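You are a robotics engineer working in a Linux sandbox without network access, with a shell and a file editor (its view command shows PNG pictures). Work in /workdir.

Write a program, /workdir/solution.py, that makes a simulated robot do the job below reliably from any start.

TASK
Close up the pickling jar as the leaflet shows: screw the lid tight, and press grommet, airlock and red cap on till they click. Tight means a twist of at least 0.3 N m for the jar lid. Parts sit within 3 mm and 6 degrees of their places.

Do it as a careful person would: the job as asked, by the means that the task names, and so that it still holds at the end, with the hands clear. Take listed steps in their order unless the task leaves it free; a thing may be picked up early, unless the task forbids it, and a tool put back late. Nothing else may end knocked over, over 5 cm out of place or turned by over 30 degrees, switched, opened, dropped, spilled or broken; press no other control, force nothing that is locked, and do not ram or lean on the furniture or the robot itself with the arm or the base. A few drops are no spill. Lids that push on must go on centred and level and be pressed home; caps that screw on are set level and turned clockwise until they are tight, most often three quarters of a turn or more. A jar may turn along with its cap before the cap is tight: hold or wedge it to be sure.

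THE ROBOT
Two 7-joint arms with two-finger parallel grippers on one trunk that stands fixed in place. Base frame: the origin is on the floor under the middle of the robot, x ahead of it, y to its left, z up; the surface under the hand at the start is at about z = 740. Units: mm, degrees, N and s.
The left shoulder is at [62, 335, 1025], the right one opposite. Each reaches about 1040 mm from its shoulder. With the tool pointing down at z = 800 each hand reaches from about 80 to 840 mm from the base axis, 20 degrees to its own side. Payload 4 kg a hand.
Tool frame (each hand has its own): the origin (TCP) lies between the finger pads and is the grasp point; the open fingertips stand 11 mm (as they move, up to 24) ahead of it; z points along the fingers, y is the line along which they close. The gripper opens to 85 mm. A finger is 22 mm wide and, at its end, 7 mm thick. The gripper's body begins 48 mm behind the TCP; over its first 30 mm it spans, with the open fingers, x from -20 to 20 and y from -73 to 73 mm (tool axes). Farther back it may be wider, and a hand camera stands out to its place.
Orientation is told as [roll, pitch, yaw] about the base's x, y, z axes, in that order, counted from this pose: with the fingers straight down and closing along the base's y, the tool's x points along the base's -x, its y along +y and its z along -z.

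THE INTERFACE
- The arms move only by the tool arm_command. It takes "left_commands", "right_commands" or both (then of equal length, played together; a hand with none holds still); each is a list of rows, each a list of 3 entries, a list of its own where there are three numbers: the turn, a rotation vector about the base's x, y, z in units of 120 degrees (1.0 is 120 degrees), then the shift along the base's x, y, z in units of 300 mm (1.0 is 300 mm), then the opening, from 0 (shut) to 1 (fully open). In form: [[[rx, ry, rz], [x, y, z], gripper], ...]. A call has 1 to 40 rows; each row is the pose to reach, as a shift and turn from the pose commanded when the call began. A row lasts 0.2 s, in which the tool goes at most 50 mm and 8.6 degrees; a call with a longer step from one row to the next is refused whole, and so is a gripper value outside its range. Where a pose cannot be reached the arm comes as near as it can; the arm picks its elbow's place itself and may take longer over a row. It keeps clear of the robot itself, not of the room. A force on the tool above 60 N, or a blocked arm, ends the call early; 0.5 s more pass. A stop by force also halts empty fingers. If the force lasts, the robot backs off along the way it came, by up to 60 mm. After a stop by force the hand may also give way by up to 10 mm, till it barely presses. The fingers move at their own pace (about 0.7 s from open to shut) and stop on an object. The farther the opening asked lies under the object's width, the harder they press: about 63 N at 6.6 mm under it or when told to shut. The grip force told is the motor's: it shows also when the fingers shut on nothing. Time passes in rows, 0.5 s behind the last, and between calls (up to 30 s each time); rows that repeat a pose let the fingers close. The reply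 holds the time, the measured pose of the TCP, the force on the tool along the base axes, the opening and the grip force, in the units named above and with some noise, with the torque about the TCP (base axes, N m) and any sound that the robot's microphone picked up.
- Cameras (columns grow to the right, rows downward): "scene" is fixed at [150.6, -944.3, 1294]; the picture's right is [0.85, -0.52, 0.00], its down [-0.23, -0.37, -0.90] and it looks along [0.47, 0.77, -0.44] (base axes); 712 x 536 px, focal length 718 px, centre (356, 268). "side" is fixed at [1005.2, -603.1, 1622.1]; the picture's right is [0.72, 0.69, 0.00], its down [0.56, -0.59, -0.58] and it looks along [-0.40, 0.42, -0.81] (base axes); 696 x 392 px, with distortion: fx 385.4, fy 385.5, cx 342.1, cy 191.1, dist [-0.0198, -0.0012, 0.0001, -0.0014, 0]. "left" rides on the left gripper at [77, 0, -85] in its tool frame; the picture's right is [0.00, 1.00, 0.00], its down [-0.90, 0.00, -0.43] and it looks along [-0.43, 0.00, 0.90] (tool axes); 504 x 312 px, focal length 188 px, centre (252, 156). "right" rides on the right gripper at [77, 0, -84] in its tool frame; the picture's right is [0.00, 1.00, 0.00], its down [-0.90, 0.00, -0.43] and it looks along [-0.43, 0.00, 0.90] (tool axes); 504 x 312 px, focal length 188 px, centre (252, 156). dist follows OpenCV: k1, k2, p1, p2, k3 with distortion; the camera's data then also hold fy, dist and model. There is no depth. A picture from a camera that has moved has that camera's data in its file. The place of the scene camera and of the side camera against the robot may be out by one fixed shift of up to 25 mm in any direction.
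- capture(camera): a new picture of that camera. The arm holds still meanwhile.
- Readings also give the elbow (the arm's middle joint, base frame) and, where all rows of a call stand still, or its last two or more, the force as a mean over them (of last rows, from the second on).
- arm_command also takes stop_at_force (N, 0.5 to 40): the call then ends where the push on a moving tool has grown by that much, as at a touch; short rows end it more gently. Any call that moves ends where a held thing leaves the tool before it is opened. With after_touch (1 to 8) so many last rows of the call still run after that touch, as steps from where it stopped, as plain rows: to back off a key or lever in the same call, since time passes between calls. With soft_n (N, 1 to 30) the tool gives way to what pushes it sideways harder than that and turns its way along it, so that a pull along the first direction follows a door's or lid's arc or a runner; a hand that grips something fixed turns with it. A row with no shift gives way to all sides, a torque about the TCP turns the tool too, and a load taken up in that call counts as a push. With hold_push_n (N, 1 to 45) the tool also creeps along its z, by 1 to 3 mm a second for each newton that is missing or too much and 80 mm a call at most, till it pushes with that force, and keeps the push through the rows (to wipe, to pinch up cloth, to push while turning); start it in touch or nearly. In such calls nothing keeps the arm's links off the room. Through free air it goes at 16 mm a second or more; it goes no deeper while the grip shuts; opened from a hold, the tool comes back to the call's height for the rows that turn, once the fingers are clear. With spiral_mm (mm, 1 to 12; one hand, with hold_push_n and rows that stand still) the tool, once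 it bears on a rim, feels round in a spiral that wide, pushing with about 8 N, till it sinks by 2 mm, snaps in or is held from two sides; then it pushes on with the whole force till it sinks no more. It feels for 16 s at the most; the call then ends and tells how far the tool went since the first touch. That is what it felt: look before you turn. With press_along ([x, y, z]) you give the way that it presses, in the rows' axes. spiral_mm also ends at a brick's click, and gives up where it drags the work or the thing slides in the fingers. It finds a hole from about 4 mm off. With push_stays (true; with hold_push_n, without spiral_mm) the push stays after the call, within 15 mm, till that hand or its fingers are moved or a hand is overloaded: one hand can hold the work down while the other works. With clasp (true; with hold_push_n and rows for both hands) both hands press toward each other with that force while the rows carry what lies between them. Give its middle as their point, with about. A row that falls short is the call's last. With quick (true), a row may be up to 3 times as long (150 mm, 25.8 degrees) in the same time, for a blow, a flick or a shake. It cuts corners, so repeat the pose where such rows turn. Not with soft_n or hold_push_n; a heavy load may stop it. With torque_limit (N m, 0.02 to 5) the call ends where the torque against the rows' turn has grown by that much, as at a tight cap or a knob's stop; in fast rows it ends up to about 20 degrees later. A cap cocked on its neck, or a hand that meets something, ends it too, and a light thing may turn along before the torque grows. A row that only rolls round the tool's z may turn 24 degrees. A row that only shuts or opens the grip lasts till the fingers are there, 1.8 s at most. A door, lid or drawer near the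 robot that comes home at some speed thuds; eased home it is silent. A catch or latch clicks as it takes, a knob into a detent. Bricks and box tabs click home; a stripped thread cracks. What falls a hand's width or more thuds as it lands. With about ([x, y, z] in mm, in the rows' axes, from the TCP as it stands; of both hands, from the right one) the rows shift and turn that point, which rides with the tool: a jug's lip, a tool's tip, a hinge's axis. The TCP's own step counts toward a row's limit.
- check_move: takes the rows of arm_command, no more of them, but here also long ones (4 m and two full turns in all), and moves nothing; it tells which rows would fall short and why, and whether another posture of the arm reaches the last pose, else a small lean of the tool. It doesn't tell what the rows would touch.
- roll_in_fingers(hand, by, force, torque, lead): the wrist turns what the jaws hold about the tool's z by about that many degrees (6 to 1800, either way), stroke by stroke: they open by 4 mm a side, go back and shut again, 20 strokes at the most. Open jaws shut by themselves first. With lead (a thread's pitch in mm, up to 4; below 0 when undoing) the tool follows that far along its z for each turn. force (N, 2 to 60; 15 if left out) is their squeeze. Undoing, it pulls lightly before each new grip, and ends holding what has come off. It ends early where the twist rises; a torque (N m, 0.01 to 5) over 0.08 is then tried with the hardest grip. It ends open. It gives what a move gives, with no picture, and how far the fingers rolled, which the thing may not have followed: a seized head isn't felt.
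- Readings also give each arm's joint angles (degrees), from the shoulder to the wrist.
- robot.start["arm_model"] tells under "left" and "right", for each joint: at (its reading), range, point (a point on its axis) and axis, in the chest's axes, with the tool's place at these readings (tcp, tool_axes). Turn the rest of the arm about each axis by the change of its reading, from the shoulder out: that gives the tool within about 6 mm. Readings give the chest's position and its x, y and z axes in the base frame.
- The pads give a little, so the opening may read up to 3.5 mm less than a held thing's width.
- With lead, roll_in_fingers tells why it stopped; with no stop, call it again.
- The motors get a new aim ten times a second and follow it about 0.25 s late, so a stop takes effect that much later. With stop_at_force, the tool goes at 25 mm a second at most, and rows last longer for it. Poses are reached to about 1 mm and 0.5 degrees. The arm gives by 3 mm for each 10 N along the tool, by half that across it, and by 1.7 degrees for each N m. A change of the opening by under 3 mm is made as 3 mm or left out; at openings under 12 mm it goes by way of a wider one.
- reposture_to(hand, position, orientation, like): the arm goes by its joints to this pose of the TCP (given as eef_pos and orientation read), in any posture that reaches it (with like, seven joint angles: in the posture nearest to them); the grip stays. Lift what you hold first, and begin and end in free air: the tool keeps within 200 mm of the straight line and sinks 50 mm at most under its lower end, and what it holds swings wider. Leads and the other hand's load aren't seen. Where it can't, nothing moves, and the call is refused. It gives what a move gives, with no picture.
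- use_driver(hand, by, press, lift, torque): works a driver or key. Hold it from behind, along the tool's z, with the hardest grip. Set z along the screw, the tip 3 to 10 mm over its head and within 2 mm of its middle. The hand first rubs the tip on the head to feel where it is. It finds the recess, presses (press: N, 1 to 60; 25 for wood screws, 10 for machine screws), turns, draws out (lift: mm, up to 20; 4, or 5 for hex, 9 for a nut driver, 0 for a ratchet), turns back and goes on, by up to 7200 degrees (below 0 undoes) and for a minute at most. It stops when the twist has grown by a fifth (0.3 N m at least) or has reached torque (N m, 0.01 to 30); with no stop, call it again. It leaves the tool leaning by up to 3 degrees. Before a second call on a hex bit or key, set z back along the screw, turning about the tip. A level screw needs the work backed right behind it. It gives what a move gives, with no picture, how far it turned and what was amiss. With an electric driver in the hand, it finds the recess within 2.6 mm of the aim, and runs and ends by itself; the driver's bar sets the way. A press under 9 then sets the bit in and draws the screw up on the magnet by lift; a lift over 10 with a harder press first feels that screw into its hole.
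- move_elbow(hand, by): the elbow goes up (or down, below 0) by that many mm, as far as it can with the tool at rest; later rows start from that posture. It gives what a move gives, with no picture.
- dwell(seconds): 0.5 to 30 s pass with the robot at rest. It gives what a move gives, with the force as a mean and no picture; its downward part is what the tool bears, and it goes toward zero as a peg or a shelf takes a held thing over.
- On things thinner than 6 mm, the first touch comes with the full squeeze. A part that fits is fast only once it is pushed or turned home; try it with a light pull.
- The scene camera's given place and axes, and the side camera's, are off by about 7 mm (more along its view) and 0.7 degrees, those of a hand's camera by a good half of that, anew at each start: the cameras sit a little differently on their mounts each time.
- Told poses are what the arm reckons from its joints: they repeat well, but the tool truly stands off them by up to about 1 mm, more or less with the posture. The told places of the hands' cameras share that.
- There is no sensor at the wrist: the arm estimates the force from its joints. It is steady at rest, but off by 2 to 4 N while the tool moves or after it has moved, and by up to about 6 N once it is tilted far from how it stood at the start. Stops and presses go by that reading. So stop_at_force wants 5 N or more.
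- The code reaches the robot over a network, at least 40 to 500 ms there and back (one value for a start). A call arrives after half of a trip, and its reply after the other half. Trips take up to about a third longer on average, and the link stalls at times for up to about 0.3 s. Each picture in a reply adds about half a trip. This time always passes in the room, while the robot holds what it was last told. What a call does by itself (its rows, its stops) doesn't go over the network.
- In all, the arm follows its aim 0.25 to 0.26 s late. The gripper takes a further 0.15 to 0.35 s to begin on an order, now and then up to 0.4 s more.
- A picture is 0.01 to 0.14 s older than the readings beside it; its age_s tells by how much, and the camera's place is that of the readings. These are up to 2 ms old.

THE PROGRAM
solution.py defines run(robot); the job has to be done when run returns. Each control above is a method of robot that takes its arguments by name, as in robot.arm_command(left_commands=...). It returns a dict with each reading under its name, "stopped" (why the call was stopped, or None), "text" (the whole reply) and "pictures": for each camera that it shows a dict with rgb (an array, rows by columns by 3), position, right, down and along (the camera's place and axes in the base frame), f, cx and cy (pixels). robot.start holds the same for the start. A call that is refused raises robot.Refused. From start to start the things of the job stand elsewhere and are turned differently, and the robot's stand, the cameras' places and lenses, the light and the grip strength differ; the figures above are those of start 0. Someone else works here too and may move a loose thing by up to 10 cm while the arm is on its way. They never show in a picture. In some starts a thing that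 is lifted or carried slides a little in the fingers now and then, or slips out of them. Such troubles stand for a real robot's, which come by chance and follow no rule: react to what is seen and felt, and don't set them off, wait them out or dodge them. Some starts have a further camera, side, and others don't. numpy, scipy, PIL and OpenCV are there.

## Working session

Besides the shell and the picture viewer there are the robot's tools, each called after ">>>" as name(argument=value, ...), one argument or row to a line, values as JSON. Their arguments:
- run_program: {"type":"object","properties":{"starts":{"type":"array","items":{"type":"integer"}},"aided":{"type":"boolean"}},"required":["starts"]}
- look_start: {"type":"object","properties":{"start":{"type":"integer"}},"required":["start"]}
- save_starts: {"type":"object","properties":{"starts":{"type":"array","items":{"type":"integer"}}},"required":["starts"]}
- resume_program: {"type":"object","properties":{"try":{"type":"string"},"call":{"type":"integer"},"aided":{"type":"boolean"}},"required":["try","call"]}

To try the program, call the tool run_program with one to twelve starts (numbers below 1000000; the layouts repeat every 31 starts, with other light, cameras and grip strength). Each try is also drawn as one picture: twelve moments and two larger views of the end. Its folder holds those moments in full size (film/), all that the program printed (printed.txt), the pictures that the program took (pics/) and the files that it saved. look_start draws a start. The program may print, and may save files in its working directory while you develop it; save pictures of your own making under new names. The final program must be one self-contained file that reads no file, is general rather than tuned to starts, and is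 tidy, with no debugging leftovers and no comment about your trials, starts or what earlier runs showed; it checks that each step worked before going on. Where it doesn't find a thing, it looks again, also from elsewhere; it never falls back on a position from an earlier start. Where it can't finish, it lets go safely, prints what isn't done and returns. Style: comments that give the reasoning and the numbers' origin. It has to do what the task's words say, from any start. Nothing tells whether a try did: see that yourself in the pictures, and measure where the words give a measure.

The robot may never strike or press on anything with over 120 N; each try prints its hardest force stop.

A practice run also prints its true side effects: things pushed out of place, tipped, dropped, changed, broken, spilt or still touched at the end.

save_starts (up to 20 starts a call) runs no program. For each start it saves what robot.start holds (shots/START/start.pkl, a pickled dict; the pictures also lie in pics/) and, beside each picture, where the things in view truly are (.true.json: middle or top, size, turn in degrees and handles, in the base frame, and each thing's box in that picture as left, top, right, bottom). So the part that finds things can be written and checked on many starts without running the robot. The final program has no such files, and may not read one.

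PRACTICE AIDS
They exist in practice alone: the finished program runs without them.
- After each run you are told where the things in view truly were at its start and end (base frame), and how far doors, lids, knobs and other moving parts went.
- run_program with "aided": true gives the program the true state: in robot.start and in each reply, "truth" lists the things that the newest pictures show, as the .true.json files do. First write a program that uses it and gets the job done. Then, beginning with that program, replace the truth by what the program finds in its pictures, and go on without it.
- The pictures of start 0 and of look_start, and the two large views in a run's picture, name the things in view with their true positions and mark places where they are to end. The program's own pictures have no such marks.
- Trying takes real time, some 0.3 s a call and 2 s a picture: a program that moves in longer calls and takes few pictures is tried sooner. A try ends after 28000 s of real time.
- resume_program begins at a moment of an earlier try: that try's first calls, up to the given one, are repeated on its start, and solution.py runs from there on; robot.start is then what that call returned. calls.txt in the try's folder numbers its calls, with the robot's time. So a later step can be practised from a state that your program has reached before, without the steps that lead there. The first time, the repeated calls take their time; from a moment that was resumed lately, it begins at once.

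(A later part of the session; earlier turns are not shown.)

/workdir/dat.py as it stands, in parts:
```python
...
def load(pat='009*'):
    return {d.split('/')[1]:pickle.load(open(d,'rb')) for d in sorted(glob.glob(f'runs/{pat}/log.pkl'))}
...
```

```bash
cd /workdir && sed -n 268,572p src/job.py
```

```text
                # A way by the joints may hardly sink under its lower end, so there are more ways from higher up.
                self.travel(hand, moved(home, 120 * UP))
                self.arms.untwist(hand, home.place)

    def bearing(self, hand):
        """The azimuth along which a hand comes to the jar: from its shoulder, but well to its own side."""
        side = np.sign(SHOULDERS[hand][1])
        return -side * max(-side * heading(self.rim - SHOULDERS[hand]), 28)

    def top(self):
        return max(body.heights()[1] for body in self.stack.values())

    def hover(self, name):
        """Where a part's middle is when it hangs 10 mm over what it goes on."""
        return np.array([*self.rim[:2], self.top() + 10 + half_height(name)])

    def upright(self, hand, part, centre):
        """The pose that holds a part, given in the tool frame, upright at a place."""
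        closing = np.cross(toward(self.bearing(hand)), UP)
        own = unit(np.array([0, 1, 0]) - part.axis[1] * part.axis)
        axes = np.c_[UP, closing, np.cross(UP, closing)] @ np.array([part.axis, own, np.cross(part.axis, own)])
        return Pose(centre - axes @ part.centre, axes)

    def watch(self, hand, level):
        """Put a hand's camera 185 mm from the jar's axis, at right angles to the working hand.

        At a lean of 85 degrees it sees from 30 mm above its own level to 140 mm below; any lower than
        80 mm over the rim, and the hand would hang among the loose parts.
        """
        azimuth = -60 * np.sign(SHOULDERS[hand][1])
        axes = leaning(85, azimuth)
        eye = np.array([*self.rim[:2], max(level, self.rim[2] + 80)]) - 185 * toward(azimuth)
        self.arms.asked[hand] = FULL_OPENING
        if norm(self.arms.pose(hand).place + axes @ CAMERA_PLACE - eye) > 22:
            self.travel(hand, Pose(eye - axes @ CAMERA_PLACE, axes))

    # -------------------------------------------------------------- picking up

    def grasps(self, body, grips, hands=tuple(SHOULDERS), suits=lambda pose: True):
        """All ways to take a part, cheapest first. Costs count about a point for each mm of lacking room."""
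        part, floor, found = PARTS[body.name], self.floor_under(body), []
        for grip in grips:
            axis = body.axis if grip is part.top else -body.axis
            steepest = np.cross(axis, np.cross(axis, UP)) if abs(axis[2]) < 0.99 else across(axis)[0]
            for slant, roll in product(range(10, grip.slant + 1, 10), range(0, 360, 15)):
                side = turn(roll * axis) @ unit(steepest)
                for spare in (14, 7):
                    opening = min(grip.width + spare, FULL_OPENING)
                    lean = angle(np.sin(np.radians(slant)) * side - np.cos(np.radians(slant)) * axis, -UP)
                    if lean > (50 if floor < self.table + 12 else 60) and not self.held:
                        continue
                    pose = grasp_pose(body, grip, slant, side, opening, floor)
                    contact = between_pads(body, grip, pose)
                    if contact < 2.5 or not suits(pose):
                        continue
                    points, room = hand_points(round(opening))
                    costs = {hand: self.strain(hand, body, pose, grip is part.top) for hand in hands}
                    if min(costs.values()) < np.inf:
                        way_in = placed(points, [backed(pose, back) for back in (0, 20, 50)])
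                        lacking = np.max(room + 3 - self.clearance(way_in, body.name))
                        cost = 4 * max(lacking - 3, 0) + max(lacking, 0) + 20 / contact + (14 - spare) / 2
                        cost += (lean / 25) ** 2 * (not self.held) + (slant / 60) ** 2
                        found += [Grasp(cost + costs[hand], hand, grip, slant, side, opening, pose) for hand in hands]
        return sorted((grasp for grasp in found if grasp.cost < np.inf), key=lambda grasp: grasp.cost)

    def floor_under(self, body):
        """The level that the fingers must stay above.

        A tilted part leans on a board's edge from the table. On the jar, fingers pass inside the neck
        for the weight and outside the airlock for the cap, and would land on the stack for any other part.
        """
        floor = max(body.heights()[0] - 2.5 * (body.name == 'weight'), self.table - 1) - 0.5
        if self.on_jar(body) and body.name not in ('weight', 'cap'):
            return max(floor, self.top())
        return floor

    def strain(self, hand, body, pose, onward):
        """What it costs an arm to take a part so and, if it goes onward, to hold it over the jar."""
        spans = [stretch(hand, pose), stretch(hand, backed(pose, 50))]
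        if onward:
            part = Body(body.name, (body.centre - pose.place) @ pose.axes, body.axis @ pose.axes)
            spans.append(stretch(hand, self.upright(hand, part, self.hover(body.name))))
        twist = abs(lean_and_twist(hand, pose)[1])
        if max(spans) > REACH or min(spans) < FOLDED or twist > 172:
            return np.inf
        return max(max(spans) - 690, 0) / 10 + (twist / 70) ** 2 + max(twist - 150, 0) / 4

    def choose(self, body, grasps):
        """The cheapest of the grasps that the robot agrees it can reach."""
        tried = []
        for grasp in grasps:
            hand = grasp.hand
            if any(hand == other.hand and norm(turn_between(grasp.pose.axes, other.pose.axes)) < 14 for other in tried):
                continue
            near = backed(grasp.pose, 50)
            if self.arms.can_follow(hand, self.route(hand, self.arms.pose(hand), near) + line(hand, near, grasp.pose)):
                return grasp
            tried.append(grasp)
            if len(tried) == 12:
                break
        raise Trouble('no grip on it can be reached')

    def go_near(self, grasp):
        self.arms.asked[grasp.hand] = grasp.opening
        self.travel(grasp.hand, backed(grasp.pose, 50))

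    def take(self, body, grasp, views):
        """Go near, look once more, and close on the part. False if the fingers met something first."""
        self.go_near(grasp)
        view = self.look(grasp.hand)
        if not self.still_there(body, view):
            raise Trouble('it moved while the hand was on its way')
        body = Body(body.name, body.centre, body.axis).fit([*views, view], (3, 2.5, 2.5), loose=(3, 5)).squared()
        pose = grasp_pose(body, grasp.grip, grasp.slant, grasp.side, grasp.opening, self.floor_under(body))
        return self.close_on(body, grasp._replace(pose=pose))

    def close_on(self, body, grasp):
        """Feel the way in and shut the fingers. False if they met something first."""
        hand, arms = grasp.hand, self.arms
        arms.straight(hand, backed(grasp.pose, 40))
        if arms.feel(hand, grasp.pose, 5) > 1:
            # A finger has come down on something, mostly a board; it will do if the pads are deep enough by then.
            arms.nudge(hand, -2 * grasp.pose.axes[:, 2])
            reached, planned = (between_pads(body, grasp.grip, pose) for pose in (arms.pose(hand), grasp.pose))
            if reached < min(planned / 2, 5):
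                arms.straight(hand, backed(grasp.pose, 50))
                return False
        arms.grip(hand, grasp.grip.ask)
        self.taken[hand] = grasp
        if not self.gripping(hand):
            width = arms.width(hand)
            self.let_go(hand, 0)
            raise Trouble(f'the fingers closed to {width:.0f} mm without it')
        self.loose.pop(body.name, None)
        self.hold(hand, body)
        return True

    def gripping(self, hand):
        """Whether the fingers press on something of the right size; the pads give by up to 3.5 mm."""
        grip, width = self.taken[hand].grip, self.arms.width(hand)
        return self.arms.read(hand, 'grip_force') > 0.5 and (grip.ask or grip.width) - 4 < width < grip.width + 3

    def check_grip(self, hand):
        if not self.gripping(hand):
            raise Trouble(f'the {PARTS[self.held[hand].name].label} slipped out of the fingers')

    def options(self, body, onward):
        """A part that goes onward to the jar is taken by its wrong end only if there is no other way."""
        part = PARTS[body.name]
        return onward and self.grasps(body, [part.top]) or self.grasps(body, [part.top, part.under])

    def pick_up(self, name, onward=True):
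        """Take a part from the table, after moving a neighbour that a finger would land on; returns the hand."""
        rough = self.options(self.loose[name].squared(), onward)
        hand = rough[0].hand if rough else nearest_hand(self.loose[name].centre)
        views = self.locate(name, hand)
        body = self.loose[name].squared()
        grasps = sorted(self.options(body, onward), key=lambda grasp: grasp.cost + 2 * (grasp.hand != hand))
        for _ in range(4):
            grasp = self.choose(body, grasps)
            fingers = placed(hand_points(round(grasp.opening))[0], [grasp.pose])
            for other in self.loose.values():
                if onward and other.name != name and other.distance(fingers).min() < -1:
                    self.put_down(self.pick_up(other.name, onward=False))
                    raise Trouble(f'the {PARTS[other.name].label} had to be moved first')
            self.park(OTHER[grasp.hand])
            if self.take(body, grasp, views):
                self.vacated.append(body)
                return grasp.hand
            # A board's edge or the peg is under a finger: come in another way, best turned by 30 degrees.
            closing = grasp.pose.axes[:, 1]
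            grasps = sorted((other._replace(cost=other.cost + 15 * (abs(other.pose.axes[:, 1] @ closing) > 0.87))
                             for other in grasps if norm(turn_between(other.pose.axes, grasp.pose.axes)) > 8),
                            key=lambda other: other.cost)
        raise Trouble('something is in the way of the fingers')

    def lift_off(self, body):
        """Take a part that sits wrongly on the jar; returns the hand."""
        hand = nearest_hand(self.rim)
        self.come_over(hand, body.heights()[1] + 10, 50)
        grasp = self.choose(body, self.grasps(body, [PARTS[body.name].top], [hand]))
        if not self.take(body, grasp, [self.look(OTHER[hand])]):
            raise Trouble('the fingers do not get round it')
        self.draw_up(hand)
        return hand

    def draw_up(self, hand):
        """Lift the held part clear of the jar. One that holds fast is let go, or it would take the jar along."""
        body = self.in_hand(hand)
        rise = max(self.hover(body.name)[2] - body.centre[2], 5)
        if self.arms.feel(hand, moved(self.arms.pose(hand), rise * UP), 2.5) > 3:
            self.let_go(hand)
            raise Trouble('it sticks')

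    def put_down(self, hand):
        """Lay the held part in a free place, on its end or its side, whichever keeps the fingers steeper."""
        part = self.held[hand]
        lean = (np.degrees(np.arctan2(part.axis[0], -part.axis[2])) + 45) % 90 - 45
        points, _ = hand_points(FULL_OPENING)
        # Where a wide part has lain flat there is surely no board's edge and no peg; elsewhere there may be.
        places = [(body.centre, 15 - body.solids[0][2] / 2 * (abs(body.axis[2]) == 1)) for body in self.vacated]
        places += [(np.array([x, y, self.table]), 20) for x, y in product((570, 630), range(-420, 241, 60))]
        choices = []
        for spot, doubt in places:
            axes = leaning(lean, heading(spot - SHOULDERS[hand]))
            body = Body(part.name, spot, axes @ part.axis)
            pose = Pose(spot + (self.table - 1 - body.heights()[0]) * UP - axes @ part.centre, axes)
            needed = np.vstack([body.skin(), *placed(points, [pose])])
            room = min(self.clearance(needed).min(), spot[0] - TABLE_EDGE, 30)
            choices.append((max(stretch(hand, moved(pose, 40 * UP)) - REACH, 0) + doubt - room, pose))
        pose = min(choices, key=lambda choice: choice[0])[1]
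        self.park(OTHER[hand])
        self.travel(hand, moved(pose, 40 * UP))
        self.check_grip(hand)
        self.arms.feel(hand, pose, 4)
        self.loose[part.name] = self.in_hand(hand)
        self.let_go(hand)

    def empty_hands(self):
        """Lay down whatever a hand still holds, and open one that has lost its part."""
        for hand in list(self.held):
            if self.gripping(hand):
                self.put_down(hand)
            else:
                self.let_go(hand)

    def hand_over(self, giver):
        """Turn a part over: the other hand takes it from the far end, with its fingers across the giver's."""
        arms, taker, part = self.arms, OTHER[giver], PARTS[self.held[giver].name]
        # The hands face each other, both tipped up by half the giver's slant, with their wrists 230 mm over the table.
        onward, tipped = -90 * np.sign(SHOULDERS[giver][1]), self.taken[giver].slant / 2
        meeting = np.array([590, 0, self.table + 230 + WRIST_TO_TCP * np.sin(np.radians(tipped))])
        axes = leaning(90 + tipped, onward)
        self.travel(giver, Pose(meeting - axes @ self.held[giver].centre, axes))
        # From straight ahead the part is lost against the black hand; from above it shows against the table.
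        arms.asked[taker] = FULL_OPENING
        self.travel(taker, Pose(meeting + 75 * toward(onward) + 35 * UP, leaning(40, onward + 180)))
        self.refit(giver, [self.look(giver), self.look(taker)])
        body, closing = self.in_hand(giver), arms.pose(giver).axes[:, 1]
        grip = part.top if body.axis @ toward(onward) > 0 else part.under
        crosswise = self.grasps(body, [grip], [taker], lambda pose: abs(pose.axes[:, 1] @ closing) < 0.15)
        grasp = self.choose(body, crosswise)
        self.go_near(grasp)
        if not self.close_on(body, grasp):
            raise Trouble('the hands touched while passing it')
        self.let_go(giver, 0)
        self.park(giver)
        return taker

    def refit(self, hand, views):
        """Measure the held part anew, since it can slide and turn between the pads, or be the wrong way round.

        A guess has to explain the edges the better, the more it differs from what was known.
        """
        self.check_grip(hand)
        old, (x, y, z) = self.in_hand(hand), self.arms.pose(hand).axes.T
        changes = [(0, 0), (0, 15), (0, -15), (7 * x, 0), (-7 * x, 0), (7 * z, 0), (-7 * z, 0)]
        if old.name != 'grommet':       # its ends differ so much that the grip has told which one it holds
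            changes.append((0, 180))
        guesses = [Body(old.name, old.centre + shift, turn(tilt * y) @ old.axis, old.squash) for shift, tilt in changes]

        def merit(body):
            return body.support - 0.008 * norm(body.centre - old.centre) - min(0.003 * angle(body.axis, old.axis), 0.1)

        body = max((guess.fit(views, WIDE, loose=(4, 6)) for guess in guesses), key=merit)
        if body.name in ('cup', 'cap') and open_end(body, views) < -0.1:
            body.axis = -body.axis
        if body.support < 0.05:
            raise Trouble('it does not show where the fingers took it')
        if body.support > 0.15:
            self.hold(hand, body)

    def let_go(self, hand, lift=0.5):
        """Open a little and draw back along the fingers, which are beside the part all the way."""
        width = self.taken[hand].grip.width
        self.arms.grip(hand, width + np.clip(width / 2, 5, 12))
        self.held.pop(hand, None)
        here = self.arms.pose(hand)
        self.arms.straight(hand, within_reach(hand, moved(here, 55 * unit(lift * UP - here.axes[:, 2]))), 14)

    # -------------------------------------------------------------- setting in

    def line_up(self, name, own, side):
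        """Measure the jar's axis in the working hand's pictures, and shift the watcher's to agree.

        Each arm is off by about a millimetre, so only what one camera sees of both things counts.
        """
        base, reaches = self.stack[name], (4, 3, 2.5, 2.5)
        near = Body(name, base.centre).fit(own, reaches, loose=(1.0, 0.2))
        both = Body(name, near.centre).fit([*own, side], reaches, loose=(1.0, 0.2))
        shift = np.r_[near.centre[:2], both.centre[2]] - base.centre if near.support > 0.25 else 0
        self.rim = self.rim + shift
        for body in self.stack.values():
            body.centre = body.centre + shift
        far = Body(name, base.centre).fit([side], reaches, loose=(0.7, 0.2))
        side.place = side.place + (base.centre - far.centre) * (far.support > 0.2)

    def aim(self, name, hand):
        """Measure the held part and what it goes on with both cameras, and bring it over that.

        From a little short of the jar, a hand that points down sees past the part; one that lies level
        sees under it from over the jar. There the weight is lost against the neck, which is of the same glass.
        """
        own, short = [], 15 * UP - 45 * toward(self.bearing(hand))
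        for offset in (short, 0, 0, 0)[:1 if name == 'weight' else None]:
```

```bash
cd /workdir; cat src/dev.py; sed -n 1,130p src/eye.py
```

```text
# ======== DEV LOGGING
import pickle, os, time, traceback, zlib
np.set_printoptions(suppress=True, linewidth=200)
_NM={'weight':'glass weight','gasket':'jar gasket','lid':'jar lid','grommet':'grommet','airlock':'airlock','cup':'float cup','cap':'airlock cap','neck':'pickling jar'}
_D=dict(views=[],truth={},t=0,n=0,ctx=[])
def _r(v,k=1): return '['+','.join(f'{x:.{k}f}' for x in np.ravel(v))+']'
def L(*a):
    with open('dbg.txt','a') as f: print(f"{_D['t']:.0f}s #{_D['n']}",*a,file=f)
def _b(b):
    if b is None: return 'None'
    t=_D['truth'].get(_NM[b.name]); s=f"{b.name} {_r(b.centre)} tilt {angle(b.axis,UP):.1f} sup {b.support:.2f}"
    if t: s+=f" ERR {_r(b.centre-np.array(t['centre'])-(b.name=='neck')*46*UP)} ttilt {t['tilt']}"
    return s
class _Robot:
    def __init__(s,robot): s.robot=robot; s.start=robot.start; s.Refused=robot.Refused
    def __getattr__(s,name):
        def call(**k):
            r=getattr(s.robot,name)(**k); _D['n']+=1; _D['t']=r.get('time_s',_D['t'])
            for t in r.get('truth') or []: _D['truth'][t['name']]=t
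            if name in('capture','check_move') and r.get('heard'): L('HEARD in',name,r['heard'])
            if name=='capture': _D['pic']=r['pictures'][k['camera']]; _D['seen']=r.get('truth'); return r
            if name=='check_move':
                x=[str(v)[:150] for a,v in r.items() if 'would fall' in a]
                if x: L('  . check',x)
                return r
            h=k.get('hand') or ('left' if 'left_commands' in k else 'right'); rows=k.get(h+'_commands',[])
            x={a[:40]:str(b)[:110] for a,b in r.items() if b is not None and (a in('stopped','heard') or 'reach' in a)}
            L('  .',h[0],len(rows),_r(r[h+'_eef_pos']),_r(r[h+'_orientation']),'F',_r(r[h+'_contact_force']),'Tz',r[h+'_torque'][2],'w',r[h+'_grip_width'],r[h+'_grip_force'],'q',_r(r[h+'_joint angles'],0),x or '')
            if r.get('heard'): L('HEARD',r['heard'],'F',_r(r[h+'_contact_force']))
            if name=='reposture_to' and _D['n']>2: L('-- untwist',h)
            return r
        return call
def _wrap(name,after=None,before=None):
    f=getattr(Job,name)
    def g(self,*a,**k):
        _D['ctx'].append(name+' '+' '.join(x if isinstance(x,str) else x.name for x in a if isinstance(x,(str,Body))))
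        if before: before(self,*a)
        try: r=f(self,*a,**k)
        except Trouble as e:
            if not getattr(e,'told',0): L('TROUBLE in',name,e,''); e.told=1
            raise
        finally: _D['ctx'].pop()
        if after: after(self,r,*a)
        return r
    setattr(Job,name,g)
def _look(self,v,hand):
    _D['views'].append(dict(tag=' '.join(_D['ctx'][-2:-1])+f" {_D['t']:.0f}s",ctx=list(_D['ctx']),cam=hand,pic=_D['pic'],left=tuple(self.arms.pose('left')),right=tuple(self.arms.pose('right')),w={h:self.arms.width(h) for h in OTHER},truth=_D['seen'],mount=self.mounts[hand],hiding=[(b.name,b.centre.copy(),b.axis.copy(),b.squash) for b in v.hiding]))
_wrap('look',_look); _wrap('take')
_wrap('get_ready',lambda s,r:L('mounts',*[_r(m) for m in s.mounts.values()]))
_wrap('search',lambda s,r,names:[L('found',_b(b)) for b in [s.stack['neck']]+[s.loose.get(n) for n in names]])
_wrap('locate',lambda s,r,name,hand:L('located',hand,len(r),_b(s.loose[name]),f'open {open_end(s.loose[name],r):.2f}' if name=='cup' else ''))
_wrap('choose',lambda s,g,*a:L('grasp',g.hand,f'cost {g.cost:.1f} slant {g.slant} lean {angle(g.pose.axes[:,2],-UP):.0f} twist {lean_and_twist(g.hand,g.pose)[1]:.0f} open {g.opening} w {g.grip.width}'))
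_wrap('close_on',lambda s,r,b,g:L('take',r,'w',s.arms.width(g.hand),'f',s.arms.read(g.hand,'grip_force'),_r(s.held[g.hand].centre) if r else ''))
_wrap('refit',lambda s,r,h,v:L('refit',len(v),_b(s.in_hand(h).fit(v,(2.5,),loose=(.01,.01))),'tool',_r(s.held[h].centre),f'{angle(s.held[h].axis,-UP):.1f}'))
_wrap('line_up',lambda s,r,n,own,side:L('line_up',n,'rim',_r(s.rim),'true',_D['truth'].get(_NM[n],{}).get('centre'),'side',_r(side.place-s._p),'sup',*[f'{Body(n,s.stack[n].centre).fit(v,(2.5,),loose=(.01,.01)).support:.2f}' for v in(own,[side])]),lambda s,n,own,side:setattr(s,'_p',side.place))
_wrap('set_in',lambda s,r,n,h:L('set_in',n,f'gap {s.in_hand(h).centre[2]-s.rim[2]-PARTS[n].seat:.1f}','F',_r(s.arms.read(h,'contact_force'))))
_wrap('press',lambda s,r,h,c:L('pressed',s.arms.clicks,'of',c))
_wrap('inspect',lambda s,r,n,*a:L('inspect',r[1],_b(_D['best']),'off',_r(_D['best'].centre-s.rim-PARTS[n].seat*UP)))
_wrap('put_down',None,lambda s,h:L('-- put_down',h))
_wrap('tighten',lambda s,r,h:L('tight',r))
for _n in('hand_over','turn_lid','press_on','survey','lift_off','retrieve'): _wrap(_n,None,lambda s,*a,n=_n:L('--',n))
_wrap('assemble',None,lambda s,n:L('=====',n))
_fit=Body.fit
def fit(self,*a,**k):
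    r=_fit(self,*a,**k)
    if _D['ctx'] and _D['ctx'][-1].startswith('inspect') and (_D.get('bn')!=_D['n'] or r.support>_D['best'].support): _D['best']=r; _D['bn']=_D['n']
    return r
Body.fit=fit
_run=run
def run(robot):
    t0=time.process_time()
    try: _run(_Robot(robot))
    except Exception: L(traceback.format_exc()); print('CRASH',traceback.format_exc()[-300:])
    finally: L('cpu',round(time.process_time()-t0)); pickle.dump(_D['views'],open('log.pkl','wb'))
"""Close up the pickling jar in the leaflet's order: weight, gasket, lid, grommet, airlock, float cup, red cap.

Everything is found with the two hand cameras, by laying the outlines of stacked cylinders on the edges in their
pictures. One hand brings a part over the jar while the other watches from the side. The lid counts as done when
the twist is felt, a push fit when its click is heard. Units are mm, degrees and N, in the base frame.
"""
from collections import namedtuple
from contextlib import suppress
from functools import lru_cache
from itertools import cycle, product

import cv2
import numpy as np
from scipy import ndimage
from scipy.spatial.transform import Rotation


# ------------------------------------------------------------------ geometry

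UP = np.array([0.0, 0.0, 1.0])


def norm(v):
    return float(np.linalg.norm(v))


def unit(v):
    return np.asarray(v, float) / max(norm(v), 1e-9)


def turn(vector):
    return Rotation.from_rotvec(np.asarray(vector, float), degrees=True).as_matrix()


def turn_between(first, second):
    return Rotation.from_matrix(second @ first.T).as_rotvec(degrees=True)


def angle(a, b):
    return float(np.degrees(np.arccos(np.clip(unit(a) @ unit(b), -1, 1))))


def heading(v):
    return float(np.degrees(np.arctan2(v[1], v[0])))


def toward(azimuth):
    return turn(azimuth * UP)[:, 0]


def across(axis):
    """Two directions at right angles to an axis and to each other."""
    first = unit(np.cross(axis, [1, 0, 0] if abs(axis[0]) < 0.8 else [0, 1, 0]))
    return first, np.cross(axis, first)


def circle(axis, count):
    phi = np.linspace(0, 2 * np.pi, count, endpoint=False)
    return np.c_[np.cos(phi), np.sin(phi)] @ np.array(across(axis))


def outside(excess):
    """Distance from a box, negative within, given by how much a point exceeds it along each axis."""
    return np.linalg.norm(np.maximum(excess, 0), axis=-1) + np.minimum(excess.max(-1), 0)


# ------------------------------------------------------------------ the hand and its camera

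FULL_OPENING = 85.0
# The camera on paper, in the tool frame; the rows are the picture's right, its down, and the line of sight.
CAMERA_PLACE = np.array([77.0, 0.0, -84.6])
CAMERA_AXES = np.array([[0, 1, 0], [-0.9026, 0, -0.4305], [-0.4305, 0, 0.9026]])


def tip_ahead(width):
    """The fingers swing on 57 mm links, so their tips stand from 11 mm (open) to 24 mm (shut) ahead of the TCP."""
    return -32.85 + np.sqrt(57.15 ** 2 - (width / 2 - 5.9) ** 2)


def hand_pieces(width):
    """The hand as convex blocks in its tool frame, each a ring of four corners at either side in x.

    Pads and palm are as the interface gives them; links, wrist and camera are boxed in from the pictures.
    """
    y, z = width / 2, tip_ahead(width)
    finger = [(-11, 11, [(y, z), (y + 7.5, z), (y + 7.5, z - 38), (y, z - 38)]),
              (-8, 8, [(y + 6, z - 2), (y + 14, z - 14), (y + 20, z - 42), (y + 4, z - 42)]),
              (-20, 20, [(y + 1, z - 42), (y + 13, z - 35), (26, -84), (6, -76)]),
              (-14, 14, [(y + 10, z - 38), (y + 31, z - 48), (y / 2 + 52, -92), (25, -92)])]
    boxes = [(-12, 12, 20, -48, -75), (-30, 30, 34, -72, -100), (-38, 38, 38, -100, -150), (-46, 46, 46, -150, -340),
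             (40, 100, 23, -72, -125), (40, 78, 46, -150, -190), (-60, -30, 20, -85, -140)]
    blocks = finger + [(a, b, [(-u, v) for u, v in ring]) for a, b, ring in finger]
    blocks += [(a, b, [(-half, front), (half, front), (half, rear), (-half, rear)])
               for a, b, half, front, rear in boxes]
    return np.array([[[(x, *corner) for corner in ring] for x in (a, b)] for a, b, ring in blocks], float)


# ------------------------------------------------------------------ pictures

# A pixel's tone is its red against blue, magenta against green, and brightness, as logarithms and less those of
# the table's wood in the same picture, which takes out exposure and colour cast.
TONE = np.array([[0.5, 0, -0.5], [0.5, -1, 0.5], [1 / 3, 1 / 3, 1 / 3]], np.float32)
# Mean and spread of each thing's tone, as measured on it in the hand cameras' pictures.
COLOURS = {
    'wood': ((0.0, 0.0, 0.0), (0.10, 0.035, 0.35)),
    'other': ((-0.2, 0.0, 0.0), (0.5, 0.35, 1.0)),
    'pickles': ((-0.12, -0.13, -0.35), (0.10, 0.06, 0.35)),
    'neck': ((-0.29, -0.10, 0.05), (0.09, 0.045, 0.35)),
    'weight': ((-0.40, -0.15, 0.15), (0.07, 0.05, 0.3)),
    'gasket': ((0.42, 0.15, -0.2), (0.14, 0.09, 0.3)),
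    'lid': ((-0.29, 0.04, 0.55), (0.055, 0.035, 0.25)),
    'grommet': ((-0.3, 0.06, -1.3), (0.10, 0.06, 0.45)),
    'airlock': ((-0.36, 0.02, 0.35), (0.12, 0.035, 0.35)),
    'cup': ((0.62, -0.65, -0.1), (0.25, 0.22, 0.35)),
    'cap': ((0.35, 0.62, -0.35), (0.22, 0.2, 0.4)),
}


def density(tone, colour, clipped):
    """How likely a tone is on a thing: Student's law, whose long tails allow for glints and shadows.

    The light is warm, so red is the channel that clips. There it may truly be up to 40 % higher.
    """
    mean, spread = np.float32(COLOURS[colour])
    off, redder = (tone - mean) / spread, TONE[:, 0] / spread
    off[clipped] += np.outer(np.clip(-off[clipped] @ redder / (redder @ redder), 0, np.log(1.4)), redder)
    return (1 + (off ** 2).sum(-1) / 8) ** -5.5 / np.prod(spread)


class View:
```

```bash
cd /workdir && cp -r src src_v6 && python - <<'E'
import pickle,numpy as np
a=pickle.load(open('allt.pkl','rb'))
print(type(a)); 
for s in range(31):
    t=a[s]
    t=t if isinstance(t,list) else list(t.values())
    print(s,[(x['name'][:18],np.round(x.get('centre',x.get('top'))).astype(int).tolist(),np.round(x['size']).astype(int).tolist(),x.get('turn')) for x in t if 'leaf' in x['name'] or x['name']=='pickling jar'])
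E
ls runs/021_start780479 runs/021_start780479/film
```

```text
<class 'dict'>
0 [('pickling jar', [700, -200, 797], [80, 80, 115], None)]
1 [('pickling jar', [700, -100, 797], [80, 80, 115], None)]
2 [('pickling jar', [700, -100, 797], [80, 80, 115], None), ('pickling jar leafl', [904, 116, 873], [420, 193, 265], None)]
3 [('pickling jar', [700, -100, 797], [80, 80, 115], None)]
4 [('pickling jar', [700, -100, 797], [80, 80, 115], None)]
5 [('pickling jar', [700, -100, 797], [80, 80, 115], None)]
6 [('pickling jar', [700, -100, 797], [80, 80, 115], None)]
7 [('pickling jar', [700, -100, 797], [80, 80, 115], None)]
8 []
9 [('pickling jar', [700, -150, 797], [80, 80, 115], None)]
10 []
11 [('pickling jar', [700, -100, 797], [80, 80, 115], None)]
12 [('pickling jar', [700, -150, 797], [80, 80, 115], None)]
13 [('pickling jar', [700, -100, 797], [80, 80, 115], None)]
14 []
15 [('pickling jar', [700, -100, 797], [80, 80, 115], None), ('pickling jar leafl', [889, 116, 873], [420, 193, 265], None)]
16 [('pickling jar', [700, -100, 797], [80, 80, 115], None), ('pickling jar leafl', [911, 125, 873], [420, 193, 265], None)]
17 [('pickling jar', [700, -150, 797], [80, 80, 115], None)]
18 [('pickling jar', [700, -100, 797], [80, 80, 115], None)]
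19 [('pickling jar', [700, -100, 797], [80, 80, 115], None)]
20 [('pickling jar', [700, -100, 797], [80, 80, 115], None)]
21 [('pickling jar', [700, -100, 797], [80, 80, 115], None)]
22 [('pickling jar', [700, -100, 797], [80, 80, 115], None)]
23 []
24 []
25 [('pickling jar', [700, -100, 797], [80, 80, 115], None)]
26 [('pickling jar', [700, -100, 797], [80, 80, 115], None)]
27 [('pickling jar', [700, -100, 797], [80, 80, 115], None)]
28 [('pickling jar', [700, -200, 797], [80, 80, 115], None)]
29 [('pickling jar', [700, -150, 797], [80, 80, 115], None)]
30 [('pickling jar', [700, -150, 797], [80, 80, 115], None)]
runs/021_start780479:
calls.txt
dbg.txt
film
film.png
log.pkl
pics
printed.txt
solution.py

runs/021_start780479/film:
00_0s.png
01_23s.png
02_50s.png
03_74s.png
04_98s.png
05_129s.png
06_157s.png
07_196s.png
08_230s.png
09_271s.png
10_344s.png
11_391s.png
```

View /workdir/runs/021_start780479/film.png

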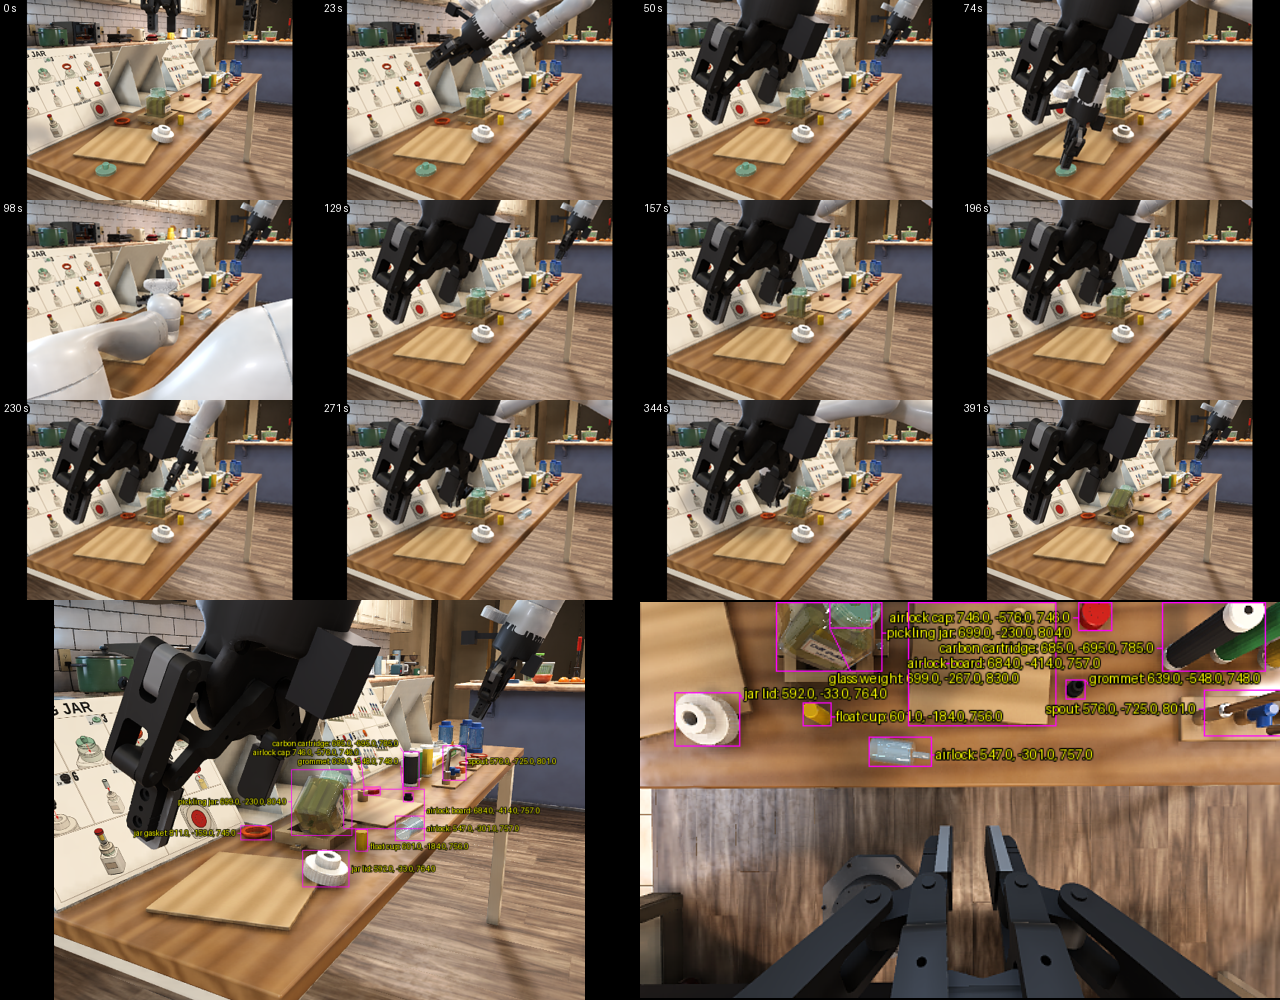

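```bash
cd /workdir && python - <<'E'
import json,glob,numpy as np
for s in range(31):
    seen={}
    for f in glob.glob(f'shots/{s}/pics/*.true.json'):
        t=json.load(open(f)); t=t if isinstance(t,list) else t.get('things',t)
        for x in t: seen[x['name']]=x
    if s==0: print(seen.keys()); print(seen['pickling jar'])
    print(s,[(n[:10],np.round(x.get('centre',x.get('top'))).astype(int).tolist(),np.round(x['size']).astype(int).tolist(),x.get('turn')) for n,x in seen.items() if 'leaf' in n or n=='pickling jar'])
E
```

```text
dict_keys(['glass weight', 'jar gasket', 'float cup', 'jar lid', 'grommet', 'airlock', 'airlock cap', 'airlock board', 'pickling jar', 'lid board', 'spout', 'carbon cartridge'])
{'name': 'pickling jar', 'centre': [700.0, -200.0, 797.0], 'size': [80.0, 80.0, 115.0], 'yaw': -90.0, 'tilt': 0, 'foot_top_z': [740.0, 855.0], 'box': [112, 190, 162, 238]}
0 [('pickling j', [700, -200, 797], [80, 80, 115], None)]
1 [('pickling j', [700, -100, 797], [80, 80, 115], None)]
2 [('pickling j', [700, -100, 797], [80, 80, 115], None), ('pickling j', [904, 116, 873], [420, 193, 265], None)]
3 [('pickling j', [700, -100, 797], [80, 80, 115], None)]
4 [('pickling j', [700, -100, 797], [80, 80, 115], None)]
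5 [('pickling j', [700, -100, 797], [80, 80, 115], None)]
6 [('pickling j', [700, -100, 797], [80, 80, 115], None)]
7 [('pickling j', [700, -100, 797], [80, 80, 115], None)]
8 []
9 [('pickling j', [700, -150, 797], [80, 80, 115], None)]
10 []
11 [('pickling j', [700, -100, 797], [80, 80, 115], None)]
12 [('pickling j', [700, -150, 797], [80, 80, 115], None)]
13 [('pickling j', [700, -100, 797], [80, 80, 115], None)]
14 []
15 [('pickling j', [700, -100, 797], [80, 80, 115], None), ('pickling j', [889, 116, 873], [420, 193, 265], None)]
16 [('pickling j', [700, -100, 797], [80, 80, 115], None), ('pickling j', [911, 125, 873], [420, 193, 265], None)]
17 [('pickling j', [700, -150, 797], [80, 80, 115], None)]
18 [('pickling j', [700, -100, 797], [80, 80, 115], None)]
19 [('pickling j', [700, -100, 797], [80, 80, 115], None)]
20 [('pickling j', [700, -100, 797], [80, 80, 115], None)]
21 [('pickling j', [700, -100, 797], [80, 80, 115], None)]
22 [('pickling j', [700, -100, 797], [80, 80, 115], None)]
23 []
24 []
25 [('pickling j', [700, -100, 797], [80, 80, 115], None)]
26 [('pickling j', [700, -100, 797], [80, 80, 115], None)]
27 [('pickling j', [700, -100, 797], [80, 80, 115], None)]
28 [('pickling j', [700, -200, 797], [80, 80, 115], None)]
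29 [('pickling j', [700, -150, 797], [80, 80, 115], None)]
30 [('pickling j', [700, -150, 797], [80, 80, 115], None)]
```

```bash
cd /workdir && ls shots/23/pics; cat mont.py; python mont.py /tmp/m.png 3 0.8 runs/021_start780479/film/00_0s.png shots/23/pics/000_scene.png shots/18/pics/000_scene.png shots/2/pics/000_scene.png shots/15/pics/000_scene.png shots/0/pics/000_side.png
```

```text
000_left.json
000_left.png
000_left.true.json
000_right.json
000_right.png
000_right.true.json
000_scene.json
000_scene.png
000_scene.true.json
000_side.json
000_side.png
000_side.true.json
import sys,cv2,numpy as np
# usage: mont.py out cols scale files...   (file may be path:x0,y0,x1,y1)
out,cols,sc=sys.argv[1],int(sys.argv[2]),float(sys.argv[3])
ims=[]
for f in sys.argv[4:]:
    p,*c=f.split(':'); im=cv2.imread(p)
    if c: x0,y0,x1,y1=map(int,c[0].split(',')); im=im[y0:y1,x0:x1]
    im=cv2.resize(im,None,fx=sc,fy=sc,interpolation=cv2.INTER_CUBIC if sc>=1 else cv2.INTER_AREA)
    cv2.putText(im,p.split('/')[-1][:-4],(3,14),0,0.5,(0,255,255),1); ims.append(im)
H=max(i.shape[0] for i in ims);W=max(i.shape[1] for i in ims)
ims=[cv2.copyMakeBorder(i,0,H-i.shape[0],0,W-i.shape[1],0) for i in ims]
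while len(ims)%cols: ims.append(ims[0]*0)
cv2.imwrite(out,np.vstack([np.hstack(ims[i:i+cols]) for i in range(0,len(ims),cols)]))
```

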